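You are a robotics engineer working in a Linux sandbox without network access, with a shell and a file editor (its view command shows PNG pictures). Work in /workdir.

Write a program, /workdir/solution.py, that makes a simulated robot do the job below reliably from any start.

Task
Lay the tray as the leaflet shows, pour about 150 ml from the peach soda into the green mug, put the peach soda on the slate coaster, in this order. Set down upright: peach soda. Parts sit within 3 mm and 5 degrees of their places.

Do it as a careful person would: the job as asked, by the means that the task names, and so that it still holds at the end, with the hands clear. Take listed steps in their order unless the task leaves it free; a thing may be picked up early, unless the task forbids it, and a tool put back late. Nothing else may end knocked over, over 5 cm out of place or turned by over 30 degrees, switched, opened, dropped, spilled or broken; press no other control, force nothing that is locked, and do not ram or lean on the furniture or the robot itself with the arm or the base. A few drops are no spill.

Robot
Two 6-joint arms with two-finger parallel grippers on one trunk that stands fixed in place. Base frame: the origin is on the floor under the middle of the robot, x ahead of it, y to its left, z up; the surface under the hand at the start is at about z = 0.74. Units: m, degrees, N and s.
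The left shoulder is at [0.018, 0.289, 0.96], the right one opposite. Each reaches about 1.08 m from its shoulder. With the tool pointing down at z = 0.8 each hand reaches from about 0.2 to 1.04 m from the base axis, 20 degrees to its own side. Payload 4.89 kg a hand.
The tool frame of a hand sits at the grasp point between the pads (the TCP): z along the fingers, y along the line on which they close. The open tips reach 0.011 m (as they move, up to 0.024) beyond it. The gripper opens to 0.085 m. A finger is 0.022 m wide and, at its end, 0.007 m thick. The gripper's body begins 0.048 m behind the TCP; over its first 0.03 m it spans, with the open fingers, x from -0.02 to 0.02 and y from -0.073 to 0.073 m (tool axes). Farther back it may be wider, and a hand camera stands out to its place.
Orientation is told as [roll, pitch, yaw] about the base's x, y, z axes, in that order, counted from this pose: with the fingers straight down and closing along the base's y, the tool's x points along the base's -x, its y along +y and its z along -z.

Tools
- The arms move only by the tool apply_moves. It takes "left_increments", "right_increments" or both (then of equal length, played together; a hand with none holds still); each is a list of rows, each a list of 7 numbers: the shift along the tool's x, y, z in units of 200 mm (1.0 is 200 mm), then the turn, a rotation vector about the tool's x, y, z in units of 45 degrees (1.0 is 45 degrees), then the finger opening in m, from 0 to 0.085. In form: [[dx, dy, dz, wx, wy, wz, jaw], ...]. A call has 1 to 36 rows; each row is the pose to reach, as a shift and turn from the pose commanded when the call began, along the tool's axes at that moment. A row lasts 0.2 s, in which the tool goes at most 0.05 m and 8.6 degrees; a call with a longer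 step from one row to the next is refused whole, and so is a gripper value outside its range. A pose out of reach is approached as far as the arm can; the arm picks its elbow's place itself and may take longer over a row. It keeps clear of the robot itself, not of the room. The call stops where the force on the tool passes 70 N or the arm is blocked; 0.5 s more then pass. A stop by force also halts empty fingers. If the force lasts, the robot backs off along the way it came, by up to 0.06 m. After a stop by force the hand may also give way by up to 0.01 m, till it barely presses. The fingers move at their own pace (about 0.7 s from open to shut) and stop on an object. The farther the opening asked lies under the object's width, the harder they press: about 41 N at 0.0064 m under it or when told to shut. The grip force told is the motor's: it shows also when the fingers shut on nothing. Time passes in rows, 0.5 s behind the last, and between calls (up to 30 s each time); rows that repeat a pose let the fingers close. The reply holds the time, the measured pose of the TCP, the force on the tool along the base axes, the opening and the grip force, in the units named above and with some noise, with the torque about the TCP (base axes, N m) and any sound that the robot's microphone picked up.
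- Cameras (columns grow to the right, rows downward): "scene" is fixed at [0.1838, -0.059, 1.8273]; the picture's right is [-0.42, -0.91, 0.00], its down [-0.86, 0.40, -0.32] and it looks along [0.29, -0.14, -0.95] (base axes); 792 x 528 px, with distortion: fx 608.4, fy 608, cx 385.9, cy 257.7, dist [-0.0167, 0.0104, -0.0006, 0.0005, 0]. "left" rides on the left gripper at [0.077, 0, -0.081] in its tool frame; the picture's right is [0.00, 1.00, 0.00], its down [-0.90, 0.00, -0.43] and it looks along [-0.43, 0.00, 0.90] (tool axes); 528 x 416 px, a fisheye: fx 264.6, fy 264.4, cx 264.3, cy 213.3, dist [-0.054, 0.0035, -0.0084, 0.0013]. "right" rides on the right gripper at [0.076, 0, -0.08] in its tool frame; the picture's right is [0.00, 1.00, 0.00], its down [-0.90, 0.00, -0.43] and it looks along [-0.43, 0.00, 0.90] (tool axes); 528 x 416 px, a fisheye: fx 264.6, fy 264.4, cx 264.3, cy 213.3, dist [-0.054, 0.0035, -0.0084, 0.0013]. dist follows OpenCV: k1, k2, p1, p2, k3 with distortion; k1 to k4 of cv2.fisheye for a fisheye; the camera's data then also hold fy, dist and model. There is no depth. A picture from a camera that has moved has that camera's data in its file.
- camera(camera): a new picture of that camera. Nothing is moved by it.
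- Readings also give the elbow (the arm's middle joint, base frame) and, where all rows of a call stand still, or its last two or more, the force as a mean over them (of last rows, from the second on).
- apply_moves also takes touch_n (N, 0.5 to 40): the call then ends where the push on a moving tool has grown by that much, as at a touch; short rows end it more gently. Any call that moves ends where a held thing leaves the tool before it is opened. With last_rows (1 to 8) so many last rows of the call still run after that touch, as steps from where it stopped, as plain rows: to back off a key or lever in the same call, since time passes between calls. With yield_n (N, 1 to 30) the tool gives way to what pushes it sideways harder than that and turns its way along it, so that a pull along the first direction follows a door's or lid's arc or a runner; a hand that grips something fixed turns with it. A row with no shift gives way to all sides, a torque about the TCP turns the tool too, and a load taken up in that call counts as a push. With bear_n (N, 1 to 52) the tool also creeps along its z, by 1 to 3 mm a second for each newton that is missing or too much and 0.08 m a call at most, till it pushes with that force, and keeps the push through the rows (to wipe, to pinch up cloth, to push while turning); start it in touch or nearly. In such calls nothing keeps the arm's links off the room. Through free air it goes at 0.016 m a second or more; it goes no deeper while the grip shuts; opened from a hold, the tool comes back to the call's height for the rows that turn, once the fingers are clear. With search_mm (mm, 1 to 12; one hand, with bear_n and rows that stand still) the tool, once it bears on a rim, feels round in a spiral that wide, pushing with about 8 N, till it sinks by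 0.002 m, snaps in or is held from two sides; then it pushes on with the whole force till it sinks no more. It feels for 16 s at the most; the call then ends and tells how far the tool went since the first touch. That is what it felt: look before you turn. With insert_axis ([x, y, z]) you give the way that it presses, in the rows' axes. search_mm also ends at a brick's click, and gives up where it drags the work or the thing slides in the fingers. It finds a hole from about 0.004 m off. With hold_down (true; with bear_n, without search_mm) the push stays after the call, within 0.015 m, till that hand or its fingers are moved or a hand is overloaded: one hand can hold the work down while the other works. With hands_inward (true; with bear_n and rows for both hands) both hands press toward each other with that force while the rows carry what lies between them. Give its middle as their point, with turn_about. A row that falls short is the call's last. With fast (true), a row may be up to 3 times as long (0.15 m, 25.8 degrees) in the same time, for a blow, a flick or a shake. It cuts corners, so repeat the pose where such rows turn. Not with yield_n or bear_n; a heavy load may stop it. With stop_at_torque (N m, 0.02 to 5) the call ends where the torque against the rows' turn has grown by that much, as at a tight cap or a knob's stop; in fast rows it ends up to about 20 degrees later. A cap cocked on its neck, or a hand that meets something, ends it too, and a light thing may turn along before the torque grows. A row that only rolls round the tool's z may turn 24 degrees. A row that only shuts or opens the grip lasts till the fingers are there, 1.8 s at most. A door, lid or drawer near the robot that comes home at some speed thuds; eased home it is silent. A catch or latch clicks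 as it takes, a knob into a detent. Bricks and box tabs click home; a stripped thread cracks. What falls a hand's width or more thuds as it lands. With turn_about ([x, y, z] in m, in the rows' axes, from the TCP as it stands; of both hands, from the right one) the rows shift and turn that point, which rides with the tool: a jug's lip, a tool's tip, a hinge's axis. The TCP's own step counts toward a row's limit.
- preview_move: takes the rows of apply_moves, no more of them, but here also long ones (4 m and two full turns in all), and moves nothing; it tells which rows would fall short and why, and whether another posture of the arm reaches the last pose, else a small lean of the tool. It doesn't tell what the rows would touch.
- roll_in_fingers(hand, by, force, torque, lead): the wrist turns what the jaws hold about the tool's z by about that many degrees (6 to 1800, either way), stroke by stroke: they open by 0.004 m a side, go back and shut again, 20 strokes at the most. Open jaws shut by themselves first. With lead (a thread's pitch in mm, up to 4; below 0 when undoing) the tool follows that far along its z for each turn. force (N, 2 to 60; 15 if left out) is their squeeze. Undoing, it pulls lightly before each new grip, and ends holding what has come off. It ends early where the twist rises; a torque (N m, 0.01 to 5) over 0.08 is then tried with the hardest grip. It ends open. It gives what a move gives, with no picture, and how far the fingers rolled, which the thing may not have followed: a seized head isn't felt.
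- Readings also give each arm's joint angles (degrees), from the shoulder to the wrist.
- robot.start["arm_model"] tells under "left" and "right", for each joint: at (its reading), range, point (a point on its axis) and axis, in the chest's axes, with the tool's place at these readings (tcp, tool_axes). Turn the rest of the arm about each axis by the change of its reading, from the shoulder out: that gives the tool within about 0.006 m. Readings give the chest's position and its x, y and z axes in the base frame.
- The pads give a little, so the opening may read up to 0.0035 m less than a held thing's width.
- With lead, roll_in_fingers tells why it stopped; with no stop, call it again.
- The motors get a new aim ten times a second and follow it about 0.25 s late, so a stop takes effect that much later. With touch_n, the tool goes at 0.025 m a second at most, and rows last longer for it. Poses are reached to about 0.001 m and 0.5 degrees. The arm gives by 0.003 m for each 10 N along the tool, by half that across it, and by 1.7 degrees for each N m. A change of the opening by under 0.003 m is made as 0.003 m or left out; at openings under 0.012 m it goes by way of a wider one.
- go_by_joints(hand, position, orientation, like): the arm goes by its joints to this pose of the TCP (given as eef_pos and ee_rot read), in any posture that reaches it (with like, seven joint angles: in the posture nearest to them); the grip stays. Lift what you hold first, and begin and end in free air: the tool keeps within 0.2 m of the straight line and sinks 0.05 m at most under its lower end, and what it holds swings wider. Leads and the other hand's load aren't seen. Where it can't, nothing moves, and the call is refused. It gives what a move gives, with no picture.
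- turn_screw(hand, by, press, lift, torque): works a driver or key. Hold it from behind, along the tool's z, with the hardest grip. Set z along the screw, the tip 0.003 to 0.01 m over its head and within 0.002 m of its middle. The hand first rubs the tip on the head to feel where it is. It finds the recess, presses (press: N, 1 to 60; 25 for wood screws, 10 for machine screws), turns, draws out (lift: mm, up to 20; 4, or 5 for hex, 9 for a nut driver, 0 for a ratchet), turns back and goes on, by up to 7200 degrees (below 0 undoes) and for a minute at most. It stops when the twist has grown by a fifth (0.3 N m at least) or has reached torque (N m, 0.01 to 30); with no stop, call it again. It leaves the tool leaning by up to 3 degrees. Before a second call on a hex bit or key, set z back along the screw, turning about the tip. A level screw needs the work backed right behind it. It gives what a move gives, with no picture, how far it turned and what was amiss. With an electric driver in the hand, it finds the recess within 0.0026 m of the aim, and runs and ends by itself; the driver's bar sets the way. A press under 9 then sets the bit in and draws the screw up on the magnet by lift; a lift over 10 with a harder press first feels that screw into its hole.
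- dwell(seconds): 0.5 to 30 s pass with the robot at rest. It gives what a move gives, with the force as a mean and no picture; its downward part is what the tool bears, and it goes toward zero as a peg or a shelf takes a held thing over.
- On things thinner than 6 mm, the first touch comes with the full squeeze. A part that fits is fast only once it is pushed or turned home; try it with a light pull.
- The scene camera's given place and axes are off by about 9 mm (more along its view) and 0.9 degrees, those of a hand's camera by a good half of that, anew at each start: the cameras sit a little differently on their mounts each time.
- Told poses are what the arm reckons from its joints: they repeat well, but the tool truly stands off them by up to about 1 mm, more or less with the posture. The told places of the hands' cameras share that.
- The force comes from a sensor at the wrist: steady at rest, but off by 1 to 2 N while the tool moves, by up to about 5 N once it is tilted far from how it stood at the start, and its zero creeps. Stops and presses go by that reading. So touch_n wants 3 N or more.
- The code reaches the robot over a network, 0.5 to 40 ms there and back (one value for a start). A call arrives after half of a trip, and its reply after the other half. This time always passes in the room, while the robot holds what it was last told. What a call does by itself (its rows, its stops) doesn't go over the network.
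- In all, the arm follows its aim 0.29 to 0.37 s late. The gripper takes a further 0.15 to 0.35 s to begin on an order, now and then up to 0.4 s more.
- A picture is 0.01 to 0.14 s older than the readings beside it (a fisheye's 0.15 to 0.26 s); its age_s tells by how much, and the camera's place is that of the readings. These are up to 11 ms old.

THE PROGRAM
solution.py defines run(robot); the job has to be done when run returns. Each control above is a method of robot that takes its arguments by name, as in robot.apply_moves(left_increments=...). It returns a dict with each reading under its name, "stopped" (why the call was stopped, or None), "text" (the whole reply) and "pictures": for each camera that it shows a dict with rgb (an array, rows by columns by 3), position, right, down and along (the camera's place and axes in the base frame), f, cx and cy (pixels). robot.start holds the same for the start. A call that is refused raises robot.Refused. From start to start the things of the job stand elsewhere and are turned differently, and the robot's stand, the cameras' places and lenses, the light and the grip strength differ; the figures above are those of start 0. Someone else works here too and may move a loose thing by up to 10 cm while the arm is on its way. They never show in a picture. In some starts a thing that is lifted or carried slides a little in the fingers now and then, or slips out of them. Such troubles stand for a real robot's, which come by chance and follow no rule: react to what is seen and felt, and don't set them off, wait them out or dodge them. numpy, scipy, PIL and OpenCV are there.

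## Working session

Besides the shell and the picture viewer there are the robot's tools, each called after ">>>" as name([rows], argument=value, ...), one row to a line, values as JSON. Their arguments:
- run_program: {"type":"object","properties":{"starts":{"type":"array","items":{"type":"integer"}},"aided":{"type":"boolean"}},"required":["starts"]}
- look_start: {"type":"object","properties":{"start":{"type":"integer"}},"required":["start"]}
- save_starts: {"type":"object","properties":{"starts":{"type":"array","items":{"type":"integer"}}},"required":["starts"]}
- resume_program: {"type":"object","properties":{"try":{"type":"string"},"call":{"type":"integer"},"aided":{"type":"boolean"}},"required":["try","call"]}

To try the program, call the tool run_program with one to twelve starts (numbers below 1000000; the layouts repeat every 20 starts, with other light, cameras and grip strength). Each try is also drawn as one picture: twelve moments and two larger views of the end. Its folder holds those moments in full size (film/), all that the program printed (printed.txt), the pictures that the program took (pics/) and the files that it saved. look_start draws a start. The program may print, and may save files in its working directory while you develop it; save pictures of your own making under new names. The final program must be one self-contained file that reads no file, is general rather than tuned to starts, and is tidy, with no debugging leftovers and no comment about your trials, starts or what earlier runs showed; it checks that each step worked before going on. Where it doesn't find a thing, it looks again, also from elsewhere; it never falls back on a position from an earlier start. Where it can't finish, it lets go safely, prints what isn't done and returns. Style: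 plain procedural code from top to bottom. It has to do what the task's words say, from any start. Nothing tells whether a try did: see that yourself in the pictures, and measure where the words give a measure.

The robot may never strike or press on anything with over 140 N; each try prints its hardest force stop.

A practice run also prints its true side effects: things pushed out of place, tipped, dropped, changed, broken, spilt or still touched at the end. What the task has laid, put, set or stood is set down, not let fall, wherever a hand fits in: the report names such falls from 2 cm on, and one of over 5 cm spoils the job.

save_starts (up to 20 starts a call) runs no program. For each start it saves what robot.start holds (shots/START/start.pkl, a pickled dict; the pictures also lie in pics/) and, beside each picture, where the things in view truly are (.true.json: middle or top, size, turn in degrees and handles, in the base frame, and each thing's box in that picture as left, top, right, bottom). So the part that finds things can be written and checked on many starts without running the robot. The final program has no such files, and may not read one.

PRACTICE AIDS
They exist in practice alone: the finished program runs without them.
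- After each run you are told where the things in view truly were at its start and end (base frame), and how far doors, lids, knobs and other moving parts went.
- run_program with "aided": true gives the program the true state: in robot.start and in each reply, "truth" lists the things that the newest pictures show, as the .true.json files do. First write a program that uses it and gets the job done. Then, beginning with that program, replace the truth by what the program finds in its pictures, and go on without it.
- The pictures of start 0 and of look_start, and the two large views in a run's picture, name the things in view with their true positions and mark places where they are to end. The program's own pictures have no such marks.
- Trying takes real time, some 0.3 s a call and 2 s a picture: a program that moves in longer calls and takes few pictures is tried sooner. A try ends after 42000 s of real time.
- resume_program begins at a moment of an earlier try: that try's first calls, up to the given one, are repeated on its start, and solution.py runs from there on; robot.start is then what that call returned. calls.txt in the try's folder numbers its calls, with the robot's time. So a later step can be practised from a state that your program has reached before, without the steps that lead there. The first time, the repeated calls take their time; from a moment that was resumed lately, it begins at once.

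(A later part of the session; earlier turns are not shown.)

```bash
cd /workdir/dev; cat p1_base.py p2_cam.py p3_edges.py
```

```text
"""Lay the drinks tray, pour 150 ml of peach soda into the mug and put the bottle on the coaster.

The leaflet asks for: a cork saucer in each recess; the mug on the left saucer with its handle to the
left and the olive pot on the right one; the lime slice on the far side of the mug's rim; the lid on
the pot; straw, stirrer and olive pick in the left, middle and right socket.

A pose of a hand is six numbers: x, y, z of the TCP, then yaw (about the vertical), lean (fingertips
swung forward about the closing line) and tip (about the level line along the yaw), in degrees.
"""
from collections import namedtuple

import cv2
import numpy as np
from scipy.optimize import least_squares
from scipy.spatial.distance import cdist
from scipy.spatial.transform import Rotation

HANDS, SIDE, OTHER = ("left", "right"), {"left": 1.0, "right": -1.0}, {"left": "right", "right": "left"}
ARM_BASE, UPPER_ARM, FOREARM = np.array([0.06, 0.42, 0.96]), 0.425, 0.392
WRIST_ASIDE, WRIST_LINK, HAND_LENGTH = 0.1333, 0.0997, 0.242
X, Y, UP = np.eye(3)
FINGERS_DOWN = np.diag([-1.0, 1.0, -1.0])
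WIDE = 0.085
TABLE = 0.74

# Sizes of the things in m. Heights count from a thing's foot; places on the tray are in its own axes.
TRAY_HALF, TRAY_WALL, TRAY_FLOOR = (0.09, 0.16), 0.024, 0.014
RECESSES, RECESS_FLOOR = {"left saucer": (-0.017, 0.072), "right saucer": (-0.017, -0.072)}, 0.009
SOCKETS = {"straw": (0.061, 0.13), "stirrer": (0.061, 0.0), "pick": (0.061, -0.13)}
SOCKET_TOP, SOCKET_FLOOR, SOCKET_RADIUS = 0.041, 0.015, 0.0077

state = {}


# ---------------------------------------------------------------- geometry

def turn(axis, degrees):
    """Rotation matrix (or matrices) about an axis."""
    return Rotation.from_rotvec(np.multiply.outer(np.radians(degrees), axis)).as_matrix()


def heading(degrees):
    angle = np.radians(degrees)
    return np.stack([np.cos(angle), np.sin(angle), 0 * angle], -1)


def bearing(vector):
    return np.degrees(np.arctan2(vector[..., 1], vector[..., 0]))


def wrap(degrees, period=360.0):
    return (degrees + period / 2) % period - period / 2


def norm(vector):
    return np.linalg.norm(vector, axis=-1)


def unit(vector):
    return vector / (norm(vector)[..., None] + 1e-12)


def pose_at(point, yaw=0.0, lean=0.0, tip=0.0):
    return np.array([*point, yaw, lean, tip], float)


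def shifted(pose, shift):
    return pose + np.r_[shift, 0.0, 0.0, 0.0]


def tool_axes(pose):
    return turn(UP, pose[..., 3]) @ turn(X, pose[..., 5]) @ turn(Y, -pose[..., 4]) @ FINGERS_DOWN


def fingertip(opening):
    """How far the fingertips reach beyond the TCP at an opening."""
    return float(np.interp(opening, [0.0, 0.02, 0.04, 0.06, 0.075, 0.085],
                           [0.024, 0.024, 0.0225, 0.019, 0.0148, 0.011]))


def pose_of(point, axes):
    yaw, tip, pitch = Rotation.from_matrix(axes @ FINGERS_DOWN).as_euler("ZXY", degrees=True)
    return pose_at(point, yaw, -pitch, tip)


def combined(outer, inner):
    """A place is a point and axes. This is the place that inner, given in outer's axes, has in the room."""
    return outer[0] + outer[1] @ inner[0], outer[1] @ inner[1]


def relative(outer, place):
    return (place[0] - outer[0]) @ outer[1], outer[1].T @ place[1]


def tilt_of(place):
    return np.degrees(np.arccos(np.clip(place[1][2, 2], -1, 1)))


def arm_base(hand):
    return ARM_BASE * [1, SIDE[hand], 1]


def arm_heading(hand, wrist):
    """The direction in which the arm points when its wrist is at a place."""
    out = (wrist - arm_base(hand))[..., :2]
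    return bearing(out) + SIDE[hand] * np.degrees(np.arcsin(np.minimum(WRIST_ASIDE / norm(out), 1)))


# ---------------------------------------------------------------- moving

def reading(hand, name):
    return np.array(state["reply"][f"{hand}_{name}"], float)


def measured(hand):
    angles = reading(hand, "ee_rot")
    return reading(hand, "eef_pos"), Rotation.from_euler("xyz", angles, degrees=True).as_matrix() @ FINGERS_DOWN


def current_pose(hand):
    point, axes = measured(hand)
    pose, facing = pose_of(point, axes), arm_heading(hand, point - HAND_LENGTH * axes[:, 2])
    pose[3] = facing + wrap(pose[3] - facing)
    return pose


def sample_path(corners, step, swing, eased=False):
    """Poses along straight legs, no farther apart than step (m) and swing (degrees)."""
    poses = []
    for a, b in zip(corners[:-1], corners[1:]):
        rows = max(norm(b[:3] - a[:3]) / step, norm(b[3:] - a[3:]) / swing)
        if rows < 1e-6:
            continue
        count = int(np.ceil(rows * np.pi / 2 + 1 if eased else rows))
        part = np.arange(1, count + 1) / count
        poses.extend(a + np.outer((1 - np.cos(np.pi * part)) / 2 if eased else part, b - a))
    return np.array(poses or [corners[-1]])


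def move(hand, corners, step=0.04, swing=7.5, rest=0, eased=False, **options):
    """Go through the poses in straight legs. Returns why the move was stopped, or None."""
    poses = sample_path([current_pose(hand), *corners], step, swing, eased)
    goals = list(zip(poses[:, :3], tool_axes(poses)))
    goals += goals[-1:] * rest
    while goals:
        start, rows, last = measured(hand), [], np.zeros(6)
        while goals and len(rows) < 36:
            point, axes = relative(start, goals[0])
            aim = np.r_[point, Rotation.from_matrix(axes).as_rotvec(degrees=True)]
            if rows and norm(aim[3:]) > 150:
                break
            excess = max(norm(aim[:3] - last[:3]) / 0.049, norm(aim[3:] - last[3:]) / 8.5, 1.0)
            last = last + (aim - last) / excess
            rows.append([*map(float, last[:3] / 0.2), *map(float, last[3:] / 45), state["jaw"][hand]])
            if excess == 1.0 or len(rows) == 36:
                goals.pop(0)
        state["reply"] = state["robot"].apply_moves(**{f"{hand}_increments": rows}, **options)
        if state["reply"]["stopped"]:
            return state["reply"]["stopped"]
    return None


def go(hand, corners, **options):
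    """A move that has to arrive."""
    stopped = move(hand, corners, **options)
    if stopped or norm(measured(hand)[0] - corners[-1][:3]) > 0.008:
        raise RuntimeError(f"the {hand} hand did not get where it was sent ({stopped or 'out of reach'})")


def set_jaw(hand, opening):
    state["jaw"][hand] = float(np.clip(opening, 0.0, WIDE))
    rows = [[0.0] * 6 + [state["jaw"][hand]]] * 2
    state["reply"] = state["robot"].apply_moves(**{f"{hand}_increments": rows})
    return float(reading(hand, "opening"))


# ---------------------------------------------------------------- cameras

def make_view(hand, picture):
    """A hand camera's picture, white-balanced on the table, with the data to map it into the room."""
    u, _, vt = np.linalg.svd(np.array([picture["right"], picture["down"], picture["along"]], float).T)
    image = cv2.GaussianBlur(np.asarray(picture["rgb"], np.float32), (0, 0), 0.7)
    pixels = image[20:300:2, 60:-60:2].reshape(-1, 3)
    light = pixels.mean(1)
    plain = (light > 0.6 * np.percentile(light, 90)) & (np.ptp(pixels, axis=1) < 0.4 * light)
    white = np.median(pixels[plain], 0) if plain.sum() > 300 else np.full(3, np.percentile(light, 90), np.float32)
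    return {"hand": hand, "image": image / white, "told": (np.array(picture["position"], float), u @ vt),
            "focal": np.array([picture["f"], picture["fy"]]), "centre": np.array([picture["cx"], picture["cy"]]),
            "dist": np.array(picture["dist"], float), "tool": measured(hand),
            "opening": float(reading(hand, "opening")), "masks": {}}


def take_view(hand):
    reply = state["robot"].camera(camera=hand)
    return make_view(hand, reply["pictures"][hand])


def camera_pose(view, mount=None):
    """Place and axes of the camera, corrected by how it sits on its mount."""
    mount = state["mount"][view["hand"]] if mount is None else mount
    place, axes = view["told"]
    return place + axes @ mount[:3], axes @ Rotation.from_rotvec(mount[3:]).as_matrix()


def lens(view, angle):
    k, square = view["dist"], angle * angle
    return 1 + square * (k[0] + square * (k[1] + square * (k[2] + square * k[3])))


def project(view, points, mount=None):
    eye, axes = camera_pose(view, mount)
    local = (points - eye) @ axes
    angle = np.minimum(np.arctan2(norm(local[..., :2]), local[..., 2]), 1.5)
    return view["centre"] + view["focal"] * unit(local[..., :2]) * (angle * lens(view, angle))[..., None]


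def sample(image, pixels, how=cv2.INTER_LINEAR):
    """Values of an image at a two-dimensional array of pixel places."""
    return cv2.remap(image, pixels.astype(np.float32), None, how)


def open_mask(view):
    """1 where the picture shows the room, 0 on the gripper and outside the lens's circle."""
    if "open" not in view["masks"]:
        mask = np.zeros(view["image"].shape[:2], np.uint8)
        cv2.circle(mask, tuple(int(v) for v in view["centre"]), int(view["focal"][0]), 1, -1)
        half, (point, axes) = view["opening"] / 2, view["tool"]
        tip = fingertip(view["opening"])
        finger = [(0.011, half, tip), (0.011, half + 0.008, tip), (0.011, half, tip - 0.04),
                  (0.011, half + 0.02, tip - 0.04)]
        linkage = [(0.02, half + 0.002, tip - 0.037), (0.015, half + 0.032, tip - 0.045),
                   (0.02, 0.0, -0.085), (0.02, 0.07, -0.085)]
        palm = [(0.02, 0.0, -0.05), (0.02, 0.03, -0.05), (0.038, 0.0, -0.075), (0.038, 0.04, -0.075)]
        for part in (finger, linkage, palm):
            for side in (-1, 1):
                corners = np.array([(sign * x, side * y, z) for x, y, z in part for sign in (-1, 1)])
                hull = cv2.convexHull(project(view, point + corners @ axes.T).astype(np.int32))
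                cv2.fillConvexPoly(mask, hull, 0)
        mask[[0, -1]] = 0
        view["masks"]["open"] = cv2.erode(mask, np.ones((9, 9), np.uint8)).astype(np.float32)
    return view["masks"]["open"]


# ---------------------------------------------------------------- fitting outlines to edges
# An outline is an array of edge points in a thing's own axes. Each point holds its place, its tangent,
# its outward direction and a mix of red, green and blue that is higher inside the edge than outside
# (ANY stands for any change of colour).

WARM, LIGHT, ANY = np.array([1.0, 0.0, -1.0]), np.full(3, 1 / 3), np.zeros(3)
RED, GREEN, PEEL = np.array([1.0, -1.2, 0.0]), np.array([-0.8, 1.3, -0.5]), np.array([-0.7, 1.0, -0.5])


def edge_points(place, tangent, outward, mix):
    return np.stack(np.broadcast_arrays(place, tangent, outward, mix), 1)


def circle_edge(centre, radius, mix, count=48):
    outward = heading(np.arange(count) * 360 / count)
    return edge_points(centre + radius * outward, np.cross(UP, outward), outward, mix)


def rim_edge(eye, radius, height, mix, count=48):
    """The top edge of a flat cylinder, where it stands out against what lies below."""
    edge = circle_edge(height * UP, radius, mix, count)
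    return edge[edge[:, 2] @ eye < radius]


def box_edge(eye, half, height, mix):
    """The top edges of a flat box, where they stand out against what lies below."""
    sides = []
    for outward, away, length in ((X, *half), (-X, *half), (Y, *half[::-1]), (-Y, *half[::-1])):
        if eye @ outward < away:
            tangent = np.cross(UP, outward)
            along = np.outer(np.linspace(0.005 - length, length - 0.005, int(length * 200)), tangent)
            sides.append(edge_points(outward * away + along + height * UP, tangent, outward, mix))
    return np.concatenate(sides)


def shaft_edge(eye, radius, low, high, mix, count=12):
    """The two flanks of an upright cylinder."""
    spread = np.degrees(np.arccos(min(radius / norm(eye[:2]), 1.0)))
    levels = np.outer(np.linspace(low, high, count), UP)
    return np.concatenate([edge_points(levels + radius * outward, UP, outward, mix)
                           for outward in heading(bearing(eye) + np.array([-spread, spread]))])


def tray_outline(eye):
    rings = [circle_edge(np.r_[spot, SOCKET_TOP], SOCKET_RADIUS, -WARM, 16) for spot in SOCKETS.values()]
    return np.concatenate([box_edge(eye, np.subtract(TRAY_HALF, 0.0002), TRAY_WALL, WARM), *rings])


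def pads_outline(eye):
    """The edges of the wide open pads, in the tool's axes."""
    steps, tip, parts = np.linspace(0, 1, 12)[:, None], fingertip(WIDE), []
    for side in (-Y, Y):
        face = side * WIDE / 2 + tip * UP
        parts += [edge_points(face - 0.011 * X - (0.004 + 0.026 * steps) * UP, UP, -side, -LIGHT),
                  edge_points(face - 0.001 * UP + (0.014 * steps - 0.008) * X, X, -side, -LIGHT),
                  edge_points(face - 0.001 * UP + 0.0084 * X + (0.002 + 0.003 * steps) * side, Y, UP, -LIGHT)]
    return np.concatenate(parts)


def match_edges(view, outline, place, reach, mount=None):
    """Search across an outline for the picture's edges, up to reach pixels away.

    Returns the outline's points that met an edge, those edges' pixels and normals, and how many
    points were in view.
    """
    point, axes = place
    edge = outline((camera_pose(view, mount)[0] - point) @ axes)
    spots, tangents, outwards = point + edge[:, 0] @ axes.T, edge[:, 1] @ axes.T, edge[:, 2] @ axes.T
    pixels = project(view, spots, mount)
    normals = unit(project(view, spots + 1e-4 * tangents, mount) - pixels)[:, ::-1] * [1, -1]
    normals *= np.sign(((project(view, spots + 1e-4 * outwards, mount) - pixels) * normals).sum(1))[:, None]
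    steps = np.arange(-reach - 1.5, reach + 1.6, 0.5)
    colours = sample(view["image"], pixels[:, None] + steps[:, None] * normals[:, None], cv2.INTER_CUBIC)
    change, mix = colours[:, :-4] - colours[:, 4:], edge[:, None, 3]
    drop = np.where(norm(mix) > 0, (change * mix).sum(2), 0.7 * norm(change))
    before, here, after, steps = drop[:, :-2], drop[:, 1:-1], drop[:, 2:], steps[3:-3]
    peaks = np.where((here >= before) & (here > after), here, 0.0)
    best = np.arange(len(edge)), np.argmax(peaks * (1 - 0.5 * (steps / reach) ** 2), 1)
    curve = np.minimum(before[best] - 2 * here[best] + after[best], -1e-6)
    offsets = steps[best[1]] + 0.25 * (before[best] - after[best]) / curve
    in_view = sample(open_mask(view), pixels[None])[0] > 0.9
    met = in_view & (peaks[best] > 0.045)
    return edge[met, 0], (pixels + offsets[:, None] * normals)[met], normals[met], int(in_view.sum())


def edge_errors(view, match, place, mount=None):
    points, pixels, normals, _ = match
    return ((project(view, place[0] + points @ place[1].T, mount) - pixels) * normals).sum(1)


def nudged(place, change, pivot=None):
    """A place (point, axes) after a shift and a small turn about pivot."""
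    pivot = place[0] if pivot is None else pivot
    spin = Rotation.from_rotvec(change[3:]).as_matrix()
    return pivot + spin @ (place[0] - pivot) + change[:3], spin @ place[1]


ON_TABLE = np.diag([0.02, 0.02, 0.0, 0.0, 0.0, 0.3])


def fit_outline(outline, place, views, freedom=ON_TABLE, reaches=(8, 4, 2.5), pivot=None):
    """Move a thing's place till its outline lies on the edges in the views.

    The columns of freedom are the likely changes of place (shift, turn). Returns the place and the
    share of the outline in view that lies on an edge.
    """
    freedom = freedom[:, norm(freedom.T) > 0]
    amounts = np.zeros(freedom.shape[1])

    def errors(trial):
        there = nudged(place, freedom @ trial, pivot)
        return np.concatenate([edge_errors(view, match, there) for view, match in zip(views, matches)])

    def misfit(trial):
        gaps = errors(trial)
        return np.r_[gaps / (1 + (4 * gaps / reach) ** 2) ** 0.35, trial]

    for reach in reaches:
        matches = [match_edges(view, outline, nudged(place, freedom @ amounts, pivot), reach) for view in views]
        amounts = least_squares(misfit, amounts, max_nfev=25).x
    in_view = sum(match[3] for match in matches)
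    return nudged(place, freedom @ amounts, pivot), np.sum(np.abs(errors(amounts)) < 0.9) / max(in_view, 12)


def search_outline(outline, place, views, freedom, reaches=(8, 4, 2.5), pivot=None):
    """Fit an outline from guesses ever farther from a place, till one fits well. Returns the best."""
    best = fit_outline(outline, place, views, freedom, reaches, pivot)
    for change in np.concatenate([size * freedom.T[norm(freedom.T) > 0.002] for size in (1, -1, 2, -2)]):
        if best[1] < 0.75:
            trial = fit_outline(outline, nudged(place, change, pivot), views, freedom, reaches, pivot)
            best = trial if trial[1] > best[1] + 0.05 else best
    return best


def calibrate(hand, views, tray):
    """Find how a hand's camera sits on its mount from views of the tray and the pads. Returns the tray and the fit."""
    values = np.r_[state["mount"][hand], 0.0, 0.0, 0.0]
    likely = np.array([0.01, 0.01, 0.02, 0.015, 0.015, 0.015, 0.03, 0.03, 0.1])
    trays = [(view, tray_outline, None) for view in views]
    pads = [(dict(view, masks={"open": np.ones_like(open_mask(view))}), pads_outline, view["tool"]) for view in views]

    def tray_at(trial):
        return nudged(tray, np.r_[trial[6:8], 0.0, 0.0, 0.0, trial[8]])

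    def errors(trial):
        return np.concatenate([edge_errors(view, match, place or tray_at(trial), trial[:6])
                               for (view, _, place), match in zip(targets, matches)])

    for reach, targets in ((20, trays), (10, trays), (7, trays + pads), (4, trays + pads), (2.5, trays + pads)):
        matches = [match_edges(view, outline, place or tray_at(values), reach, values[:6])
                   for view, outline, place in targets]
        values = least_squares(lambda trial: np.r_[errors(trial), 0.3 * trial / likely], values,
                               loss="cauchy", f_scale=reach / 6, x_scale=likely, max_nfev=30).x
    state["mount"][hand] = values[:6]
    for view in views:
        view["masks"].pop("open")
    return fit_outline(tray_outline, tray_at(values), views, reaches=(2.5,))
```

```bash
cd /workdir/dev; cat p4_find.py p5_arm.py
```

```text
# ---------------------------------------------------------------- what the things look like

# Hue (degrees), saturation and brightness (the table's is 1), each from and to.
COLOURS = {"wood": (29.5, 42, 0.36, 0.72, 0.3, 1.5), "cork": (14, 29.5, 0.38, 0.72, 0.2, 1.2),
           "orange": (16, 34, 0.72, 1, 0.6, 3), "red": (-15, 13, 0.45, 1, 0.3, 3),
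           "blue": (205, 240, 0.25, 1, 0.08, 1.2), "green": (112, 150, 0.2, 1, 0.2, 1.3),
           "lime": (65, 110, 0.28, 1, 0.45, 1.6), "teal": (148, 200, 0.08, 0.45, 0.4, 1.4),
           "dark": (-60, 300, 0, 0.3, 0.12, 0.5)}

CORK, WOOD = np.array([1.8, -3.0, 1.2]), np.array([1.1, 0.0, -0.6])
STICK_LENGTH, STICK_RADIUS = {"straw": 0.160, "stirrer": 0.141, "pick": 0.093}, 0.004
STICK_HEADS = {"stirrer": ((0.009, 0.129), (0.009, 0.136), (0.005, 0.141)),
               "pick": ((0.0075, 0.077), (0.0075, 0.090), (0.004, 0.093))}
BLOCK_HALF, BLOCK_HEIGHT, BLOCK_HOLES, BLOCK_FLOOR = (0.025, 0.07), 0.036, (-0.05, 0.0, 0.05), 0.006
MUG_HEIGHT, MUG_RIM, POT_HEIGHT, SAUCER_FLOOR, LID_PLUG = 0.088, 0.035, 0.05, 0.004, 0.008
LIME_RADIUS, DISH_HEIGHT, COASTER_HEIGHT = 0.024, 0.04, 0.008
BOTTLE_RADIUS, BOTTLE_HEIGHT, BOTTLE_MOUTH = 0.032, 0.214, 0.012


def ring(radius, height, count=12):
    return radius * heading(np.arange(count) * 360 / count) + height * UP


def patch(xs, ys, height):
    return np.array([(x, y, height) for x in xs for y in ys], float)


def frame(half_x, half_y, height):
    across = (-0.8, -0.4, 0.0, 0.4, 0.8)
    return np.r_[patch((-half_x, half_x), half_y * np.array(across), height),
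                 patch(half_x * np.array(across), (-half_y, half_y), height)]


def on_leaflet(spots):
    """Points on the leaning leaflet from (to the left, up the sheet), counted from under its plan view."""
    return np.array([((up - 0.065) / 2, left, 0.004 + 0.866 * up) for left, up in spots])


def lime_arc(side, angles):
    angles = np.radians(angles)
    return np.stack([LIME_RADIUS * np.sin(angles), side + 0 * angles, LIME_RADIUS * np.cos(angles)], -1)


# For each kind of thing: the turns to try, then probes as (colour, weight, points in its own axes).
# A thing's origin is the middle of its foot; the lime's is its centre.
LOOKS = {
    "tray": (range(-45, 46, 15),
             ("wood", 1, patch((0, -0.08, -0.04, 0.04, 0.08), (0, -0.15, -0.1, -0.05, 0.05, 0.1, 0.15), 0.02)),
             ("wood", -1, frame(0.105, 0.175, 0.015))),
    "leaflet": (range(-36, 37, 4),
                ("wood", 0.5, on_leaflet([(a, b) for a in (0, -0.04, 0.04) for b in (0.065, 0.044, 0.084)])),
                ("wood", 0.5, on_leaflet([(0.105, 0.055), (0.07, 0.05), (0.28, 0.18), (0.3, 0.19), (0.33, 0.195),
                                          (0.295, 0.064), (0.315, 0.064)])),
                ("wood", -1, on_leaflet([(a, b) for a in (-0.03, 0, 0.03, 0.08, 0.11) for b in (0.025, 0.1)]))),
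    "saucer": ((0,), ("cork", 1, np.r_[ring(0, 0.01, 1), ring(0.018, 0.012, 6), ring(0.034, 0.016)]),
               ("cork", -1, ring(0.048, 0.012))),
    "pot": ((0,), ("blue", 1, ring(0.028, POT_HEIGHT, 16)), ("blue", -1, ring(0.04, POT_HEIGHT))),
    "lid": ((0,), ("wood", 1, np.r_[ring(0, 0.03, 1), ring(0.015, 0.013, 6), ring(0.026, 0.013)]),
            ("wood", -2, ring(0.04, 0.011))),
    "mug": ((0,), ("green", 0.7, np.r_[ring(0, MUG_HEIGHT, 1), ring(0.015, MUG_HEIGHT, 6), ring(0.029, MUG_HEIGHT)]),
            ("green", 0.3, ring(0.012, 0.045, 6)), ("green", -0.7, ring(0.046, MUG_HEIGHT)),
            ("green", -1.5, ring(0.09, 0.05))),
    "lime": (range(-90, 90, 15), ("lime", 1, lime_arc(0.0, [0, -15, 15, -30, 30, -45, 45, -60, 60]) * 0.93),
             ("lime", -0.5, np.r_[lime_arc(-0.008, [-40, 0, 40]), lime_arc(0.008, [-40, 0, 40])]),
             ("lime", -0.5, ring(0.033, 0.0))),
    "block": (range(-90, 90, 12), ("wood", 1, patch((0, -0.019, 0.019), (0, -0.064, -0.03, 0.03, 0.064), BLOCK_HEIGHT)),
              ("wood", -1, frame(0.036, 0.081, 0.03)), ("wood", -1, frame(0.06, 0.1, 0.02))),
    "coaster": (range(-45, 45, 15), ("dark", 1, np.r_[ring(0, 0.008, 1), frame(0.048, 0.048, COASTER_HEIGHT)]),
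                ("dark", -2, frame(0.066, 0.066, 0.005))),
    "bottle": ((0,), ("teal", 0.8, np.r_[ring(0, 0.165, 1), ring(0.018, 0.162, 8), ring(0.007, 0.182, 4)]),
               ("teal", 0.3, ring(0.015, 0.03, 6)), ("teal", -1, ring(0.048, 0.165)), ("green", -1, ring(0.0, 0.1, 1))),
}


def saucer_outline(eye):
    inner = circle_edge(0.016 * UP, 0.0356, -LIGHT)
    return np.r_[rim_edge(eye, 0.039, 0.016, CORK), inner[inner[:, 2] @ eye > 0.02]]


def pot_outline(eye):
    inner = circle_edge(POT_HEIGHT * UP, 0.0273, -LIGHT)
    return np.r_[rim_edge(eye, 0.0309, POT_HEIGHT, -WARM - LIGHT), inner[inner[:, 2] @ eye > 0.02]]


def lid_outline(eye):
    lower = circle_edge(LID_PLUG * UP, 0.031, WOOD, 72)
    return np.r_[rim_edge(eye, 0.031, 0.014, ANY, 72), lower[lower[:, 2] @ eye > 0.031]]


def mug_outline(eye):
    across = unit(np.cross(X, eye - [0.05, 0.0, 0.073]))
    bar = patch(np.linspace(0.042, 0.058, 8), (0,), 0.073)
    handle = [edge_points(bar + side * 0.0045 * across, X, side * across, GREEN) for side in (-1, 1)]
    return np.concatenate([circle_edge(MUG_HEIGHT * UP, 0.037, -LIGHT, 40),
                           circle_edge(MUG_HEIGHT * UP, 0.0338, LIGHT, 40), *handle])


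def lime_outline(eye):
    facing = np.degrees(np.arctan2(eye[0], eye[2]))
    spread = np.degrees(np.arccos(LIME_RADIUS / max(np.hypot(eye[0], eye[2]), LIME_RADIUS)))
    parts = []
    for side in (-1, 1):
        arc = lime_arc(side * 0.0035, facing + spread * np.linspace(-0.75, 0.75, 16))
        end = lime_arc(np.linspace(-0.002, 0.002, 4), np.full(4, facing + side * spread))
        parts += [edge_points(arc, np.cross(Y, unit(arc)), side * Y, PEEL),
                  edge_points(end, Y, unit(end * [1, 0, 1]), PEEL)]
    return np.concatenate(parts)


def head_edge(eye, profile, mix):
    """Silhouette of a stick's head, given as rings of (radius, height), without the side of its shaft."""
    points = np.concatenate([ring(radius, height, 32) for radius, height in profile])
    sight = unit(points.mean(0) - eye)
    across = unit(np.cross(sight, UP))
    angles = np.radians(np.linspace(-100, 100, 16))[:, None]
    outward = np.sin(angles) * across + np.cos(angles) * np.cross(across, sight)
    return edge_points(points[np.argmax(outward @ unit(points - eye).T, 1)], np.cross(sight, outward), outward, mix)


def end_edge(eye, height, outward):
    """The edge that a stick's end shows against what lies behind it."""
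    toward = np.sign((eye - height * UP) @ -outward) * heading(bearing(eye) + np.linspace(-30, 30, 4))
    return edge_points(height * UP + STICK_RADIUS * toward, np.cross(UP, toward), outward, ANY)


def straw_outline(eye):
    length = STICK_LENGTH["straw"]
    if eye[2] - length > 0.8 * norm(eye[:2]):
        return circle_edge(length * UP, 0.0035, -0.4 * LIGHT, 16)
    return np.r_[shaft_edge(eye, STICK_RADIUS, 0.005, length - 0.005, ANY, 20), end_edge(eye, 0, -UP), end_edge(eye, length, UP)]


def stirrer_outline(eye):
    return np.r_[head_edge(eye, STICK_HEADS["stirrer"], RED), shaft_edge(eye, STICK_RADIUS, 0.035, 0.1, RED)]


def pick_outline(eye):
    head = np.r_[head_edge(eye, STICK_HEADS["pick"], RED), shaft_edge(eye, 0.0075, 0.079, 0.088, RED, 3)]
    if eye[2] - STICK_LENGTH["pick"] > 0.8 * norm(eye[:2]):
        return head
    return np.r_[head, shaft_edge(eye, STICK_RADIUS, 0.003, 0.065, ANY, 14)]


def bottle_outline(eye):
    parts = [shaft_edge(eye, BOTTLE_RADIUS, 0.084, 0.094, RED, 4), shaft_edge(eye, BOTTLE_RADIUS, 0.1, 0.134, WARM, 6)]
    bands = [(0.0816, -RED), (0.0963, -LIGHT), (0.138, LIGHT), (0.1433, RED)]
    if eye[2] < 0.12:
        parts, bands = [shaft_edge(eye, BOTTLE_RADIUS, 0.02, 0.065, ANY, 14)], bands[:2]
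    for height, mix in bands:
        outward = heading(bearing(eye) + np.linspace(-55, 55, 14))
        parts.append(edge_points(BOTTLE_RADIUS * outward + height * UP, np.cross(UP, outward), UP, mix))
    if eye[2] > BOTTLE_HEIGHT + 0.05:
        parts.append(circle_edge(0.197 * UP, 0.016, LIGHT, 32))
    return np.concatenate(parts)


def block_outline(eye):
    return box_edge(eye, BLOCK_HALF, BLOCK_HEIGHT, WARM)


def coaster_outline(eye):
    return box_edge(eye, (0.055, 0.055), COASTER_HEIGHT, -LIGHT)


OUTLINES = {"tray": tray_outline, "saucer": saucer_outline, "pot": pot_outline, "lid": lid_outline,
            "mug": mug_outline, "lime": lime_outline, "block": block_outline, "coaster": coaster_outline,
            "straw": straw_outline, "stirrer": stirrer_outline, "pick": pick_outline, "bottle": bottle_outline}


# ---------------------------------------------------------------- finding things

def colour_mask(view, colour):
    if colour not in view["masks"]:
        hsv = cv2.cvtColor(view["image"], cv2.COLOR_RGB2HSV)
        hsv[..., 0] = wrap(hsv[..., 0] - 120) + 120
        low, high = np.reshape(COLOURS[colour], (3, 2)).T
        inside = ((hsv >= low) & (hsv <= high)).all(2)
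        view["masks"][colour] = cv2.GaussianBlur(inside.astype(np.float32), (0, 0), 1.0)
    return view["masks"][colour]


def colour_share(views, colour, points):
    """For each row of points: how many of those in view have the colour. Steep, near views count most."""
    hits, seen, most = 0.0, 0.0, 0.0
    for view in views:
        pixels = project(view, points)
        sight = camera_pose(view)[0] - points[:, 0]
        weight = np.abs(sight[:, 2]) / norm(sight) ** 4
        visible = sample(open_mask(view), pixels)
        hits = hits + weight * (visible * sample(colour_mask(view, colour), pixels)).mean(1)
        seen = seen + weight * visible.mean(1)
        most = np.maximum(most, weight)
    return hits / np.maximum(seen, np.maximum(most * 0.4 / len(views), 2.0))


def likeness(kind, views, guesses, level):
    """How well the views show a thing at each guess of (x, y, turn)."""
    origins = np.c_[guesses[:, :2], np.full(len(guesses), level)]
    axes = turn(UP, guesses[:, 2]).transpose(0, 2, 1)
    return sum(weight * colour_share(views, colour, origins[:, None] + points @ axes)
               for colour, weight, points in LOOKS[kind][1:])


def grid(*values):
    return np.stack(np.meshgrid(*values, indexing="ij"), -1).reshape(-1, len(values)).astype(float)


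def likely_places(kind, views, level, middle, span, count=4):
    """The places within span of middle whose colours best suit a thing, as (likeness, place), best first."""
    turns, (colour, _, points) = LOOKS[kind][:2]
    step = {"tray": 0.016, "lime": 0.005}.get(kind, 0.008)
    spots = grid(*(np.arange(m - s, m + s + 1e-6, step) for m, s in zip(middle, np.broadcast_to(span, 2))), [level])
    cue = points if len(turns) == 1 else points[:1]
    share = np.concatenate([colour_share(views, colour, part[:, None] + cue[::4])
                            for part in np.array_split(spots, len(spots) // 20000 + 1)])
    spots = spots[np.argsort(-share)[:min(np.sum(share > 0.25), 1500)]]
    guesses = np.array([(x, y, angle) for x, y, _ in spots for angle in turns])
    scores = likeness(kind, views, guesses, level) if len(guesses) else np.zeros(0)
    found = []
    while len(found) < count and np.any(scores > 0.15):
        guess = guesses[np.argmax(scores)]
        scores[norm(guesses[:, :2] - guess[:2]) < 0.05] = 0.0
        for size in (1.0, 0.35):
            shifts = size * step * np.linspace(-1, 1, 5)
            near = guess + grid(shifts, shifts, size * turns.step * np.linspace(-0.6, 0.6, 5) if len(turns) > 1 else [0])
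            fine = likeness(kind, views, near, level)
            guess = near[fine > fine.max() - 0.01].mean(0)
        found.append((float(fine.max()), (np.r_[guess[:2], level], turn(UP, guess[2]))))
    return sorted(found, key=lambda entry: -entry[0])


def with_handle(place, views):
    """The mug's place, turned so that its x points along the handle."""
    angles = np.arange(0, 360, 2.0)
    axes = turn(UP, angles).transpose(0, 2, 1)
    bar = np.array([(0.045, 0, 0.073), (0.053, 0, 0.073), (0.061, 0, 0.07), (0.066, 0, 0.06), (0.066, 0, 0.045)])
    beside = np.r_[bar + 0.011 * Y, bar - 0.011 * Y]
    score = colour_share(views, "green", place[0] + bar @ axes) - 0.7 * colour_share(views, "green", place[0] + beside @ axes)
    score = sum(np.roll(score, shift) for shift in range(-2, 3)) / 5
    return (place[0], turn(UP, angles[np.argmax(score)])), score.max()


def clearest(views, point, count):
    """The views that show a point from closest by."""
    def distance(view):
        shown = sample(open_mask(view), project(view, point + ring(0.03, 0.03))[None]).mean()
        return norm(camera_pose(view)[0] - point) + (1 - shown)
    return sorted(views, key=distance)[:count]


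def find(kind, views, level, middle, span):
    """All places near middle where the views show a thing of this kind, the surest first."""
    found = []
    for score, place in likely_places(kind, views, level, middle, span):
        share, near = 1.0, clearest(views, place[0], 2)
        if kind == "bottle":
            place, share = fit_outline(bottle_outline, place, views, reaches=(14, 7, 4, 2.5))
        elif kind in OUTLINES:
            place, share = fit_outline(OUTLINES[kind], place, near, reaches=(20, 8, 4, 2.5)[kind != "tray":])
        if kind == "mug":
            place, handle = with_handle(place, views)
            place, share = fit_outline(mug_outline, place, near, reaches=(4, 2.5))
            share *= handle > 0.15
        if min(score, share) > 0.35 and score + share > 1.15:
            found.append((score + share, place))
    return [place for _, place in sorted(found, key=lambda entry: -entry[0])]


# ---------------------------------------------------------------- reach and clearance

# Upright cylinders (x, y, radius, top) that cover each thing.
POSTS = {
    "tray": [*((x, y, 0.005, TRAY_WALL) for x in (-0.086, 0.086) for y in np.linspace(-0.156, 0.156, 27)),
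             *((x, y, 0.005, TRAY_WALL) for y in (-0.156, 0.156) for x in np.linspace(-0.074, 0.074, 13)),
             *((x, y, SOCKET_RADIUS, SOCKET_TOP) for x, y in SOCKETS.values())],
    "leaflet": [(x, y, 0.018, z) for x, y, z in on_leaflet(grid(np.linspace(-0.05, 0.35, 14), np.linspace(0.03, 0.3, 8)))],
    "saucer": [(0, 0, 0.039, 0.016)], "pot": [(0, 0, 0.031, POT_HEIGHT)], "dish": [(0, 0, 0.073, DISH_HEIGHT)],
    "lid": [(0, 0, 0.031, 0.014), (0, 0, 0.008, 0.032)], "coaster": [(0, 0, 0.07, COASTER_HEIGHT)],
    "mug": [(0, 0, 0.037, MUG_HEIGHT), (0.047, 0, 0.009, 0.078), (0.063, 0, 0.009, 0.078)],
    "lime": [(x, 0, 0.006, LIME_RADIUS) for x in np.linspace(-0.018, 0.018, 5)],
    "block": [(0, y, 0.03, BLOCK_HEIGHT) for y in np.linspace(-0.048, 0.048, 5)],
    "straw": [(0, 0, 0.005, STICK_LENGTH["straw"])], "stirrer": [(0, 0, 0.01, STICK_LENGTH["stirrer"])],
    "pick": [(0, 0, 0.008, STICK_LENGTH["pick"])], "bottle": [(0, 0, BOTTLE_RADIUS, 0.175), (0, 0, 0.017, BOTTLE_HEIGHT)],
}


def kind_of(name):
    return name.split()[-1]


def arm_joints(hand, poses):
    """For each pose: the elbow, the forearm's end, the two wrist joints and the arm's heading."""
    base, along = arm_base(hand), tool_axes(poses)[:, :, 2]
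    wrist = poses[:, :3] - HAND_LENGTH * along
    facing = arm_heading(hand, wrist)
    left = heading(facing + 90)
    knuckle = wrist - WRIST_LINK * unit(np.cross(along, left))
    end = knuckle + SIDE[hand] * WRIST_ASIDE * left
    span, forward = norm(end - base)[:, None], unit(end - base)
    part = np.minimum((span ** 2 + UPPER_ARM ** 2 - FOREARM ** 2) / (2 * span), UPPER_ARM)
    elbow = base + part * forward + np.sqrt(UPPER_ARM ** 2 - part ** 2) * np.cross(forward, left)
    return elbow, end, knuckle, wrist, facing


def slack(hand, poses):
    """How far (m) each pose lies within what the arm can reach; negative where it lies outside."""
    _, end, knuckle, wrist, facing = arm_joints(hand, poses)
    out = end - arm_base(hand)
    fold = SIDE[hand] * (tool_axes(poses)[:, :, 2] * heading(facing + 90)).sum(1)
    return np.min([0.805 - norm(out), norm(out) - 0.23, (out * heading(facing)).sum(1) - 0.17,
                   np.minimum(wrist[:, 0], knuckle[:, 0]) - 0.22, 0.3 * (0.79 - fold), 0.4 * (0.935 + fold),
                   0.002 * (167 - 0.6 * np.abs(poses[:, 4]) - np.abs(poses[:, 3] - facing))], 0)


def hand_balls(opening):
    """Balls (x, y, z, radius) that cover the gripper and its camera, in the tool's axes."""
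    half, tip = opening / 2, fingertip(opening)
    finger = np.array([(-0.007, half + 0.0035, tip - 0.004, 0.005), (0.007, half + 0.0035, tip - 0.004, 0.005),
                       (0, half + 0.004, tip - 0.022, 0.012), (0, half + 0.012, tip - 0.045, 0.016),
                       (0, 0.03 + 0.55 * half, -0.066, 0.022), (0, 0.018, -0.07, 0.025), (0, 0.04, -0.095, 0.025)])
    body = [(0, 0, -0.115, 0.043), (0, 0, -0.155, 0.042), (0, 0, -0.195, 0.045),
            (0.082, 0, -0.093, 0.028), (0.055, 0, -0.12, 0.025)]
    return np.r_[finger, finger * [1, -1, 1, 1], body]


def load_balls(hand):
    """Small balls on the outside of what a hand holds, in the tool's axes."""
    if hand not in state["load"]:
        return np.zeros((0, 4))
    name, (point, axes) = state["load"][hand]
    spots = np.concatenate([ring(radius, height, 6) + [x, y, 0] for x, y, radius, top in POSTS[kind_of(name)]
                            for height in np.linspace(-top if name == "lime" else 0, top, 2 + int(top / 0.05))])
    return np.c_[point + spots @ axes.T, np.full(len(spots), 0.002)]


def arm_balls(hand, poses, tool_balls):
    """Centres (for each pose) and radii of balls that cover the tool and the arm up to the elbow."""
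    elbow, end, knuckle, wrist, _ = arm_joints(hand, poses)
    links = [wrist, knuckle, (knuckle + end) / 2, *(end + part * (elbow - end) for part in np.linspace(0, 1, 6))]
    tool = poses[:, None, :3] + tool_balls[:, :3] @ tool_axes(poses).transpose(0, 2, 1)
    return np.concatenate([tool, np.stack(links, 1)], 1), np.r_[tool_balls[:, 3], [0.06] * 4, [0.052] * 4, 0.08]


def posts_in_room(ignoring):
    held = [name for name, _ in state["load"].values()]
    posts = [np.zeros((1, 4))]
    for name, (point, axes) in state["things"].items():
        if name not in ignoring and name not in held:
            own = np.array(POSTS[kind_of(name)], float)
            posts.append(np.c_[point + own[:, [0, 1, 3]] @ axes.T, own[:, 2]])
    return np.concatenate(posts)


def clearance(hand, poses, tool_balls, ignoring=(), other_poses=None):
    """For each pose, the gap (m) between the arm and the things or the other arm."""
    centres, radii = arm_balls(hand, poses, tool_balls)
    spots, posts = centres.reshape(-1, 3), posts_in_room(ignoring)
    aside, above = cdist(spots[:, :2], posts[:, :2]) - posts[:, 3], spots[:, 2:] - posts[:, 2]
    gaps = np.sqrt((np.maximum(aside, 0) ** 2 + np.maximum(above, 0) ** 2).min(1))
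    other = OTHER[hand]
    other_poses = current_pose(other)[None] if other_poses is None else other_poses
    others, sizes = arm_balls(other, other_poses, np.r_[hand_balls(state["jaw"][other]), load_balls(other)])
    apart = (cdist(spots, others.reshape(-1, 3)) - np.tile(sizes, len(others))).min(1)
    return (np.minimum(gaps, apart - 0.02).reshape(len(poses), -1) - radii).min(1)


def awkwardness(hand, poses, opening, ignoring, rise):
    """How ill each pose suits for work, with the way to it from rise away. From 100 on it can't be done."""
    stages = [poses + np.c_[part * np.broadcast_to(rise, (len(poses), 3)), np.zeros((len(poses), 3))]
              for part in (0.0, 0.5, 1.0)]
    parked = parking(OTHER[hand])[None]
    room = np.min([clearance(hand, stage, hand_balls(opening), ignoring, parked) for stage in stages], 0)
    reach = np.min([slack(hand, stage) for stage in stages], 0)
    twist = np.abs(poses[:, 3] - arm_joints(hand, poses)[4])
    return (np.interp(room, [0.0, 0.001, 0.012, 0.04], [100, 20, 3, 0])
            + np.interp(reach, [0.0, 0.001, 0.012, 0.04], [100, 4, 0.5, 0]) + twist / 120)


def facing_poses(hand, poses):
    """The same poses, with their yaws counted as the wrist can turn."""
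    facing = arm_joints(hand, poses)[4]
    return np.c_[poses[:, :3], facing + wrap(poses[:, 3] - facing), poses[:, 4:]]


def raised_to(hand, pose, level):
    """A pose lifted to a level, and drawn in or pushed out as far as the arm's reach needs it."""
    outward = unit((pose[:3] - arm_base(hand)) * [1, 1, 0])
    poses = np.array([shifted(pose, max(level - pose[2], 0.0) * UP + out * outward)
                      for out in sorted(np.arange(-12, 13) / 100, key=abs)])
    return poses[np.argmax(slack(hand, poses) > min(slack(hand, pose[None])[0], 0.002) - 0.002)]


def route(hand, start, goal):
    """Corners of the lowest clear way up, across and down to a goal."""
    balls = np.r_[hand_balls(WIDE if hand not in state["load"] else state["jaw"][hand]), load_balls(hand)]
    least = min(slack(hand, np.array([start, goal])).min(), 0.0) - 0.003
    best, best_room = None, 0.003
    for level in max(start[2], goal[2]) + np.arange(0.0, 0.36, 0.02):
        up, over = raised_to(hand, start, level), raised_to(hand, goal, level)
        for via in ([], [shifted((up + over) / 2, -0.08 * X)], [shifted((up + over) / 2, 0.1 * X)]):
            across = np.r_[up[None], sample_path([up, *via, over], 0.02, 8)]
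            if slack(hand, across).min() < least:
                continue
            room = clearance(hand, across, balls).min()
            if room > 0.025:
                return [up, *via, over, goal]
            if room > best_room:
                best, best_room = [up, *via, over, goal], room
    if best is None:
        raise RuntimeError(f"there is no clear way for the {hand} hand")
    return best


def travel(hand, goal, **options):
    go(hand, route(hand, current_pose(hand), goal), **options)


def parking(hand):
    return pose_at([0.36, 0.7 * SIDE[hand], 1.1], 30 * SIDE[hand])


def park(hand):
    if norm(measured(hand)[0] - parking(hand)[:3]) > 0.02:
        travel(hand, parking(hand))


def look_from(hand, pose):
    travel(hand, pose, rest=3)
    return take_view(hand)
```

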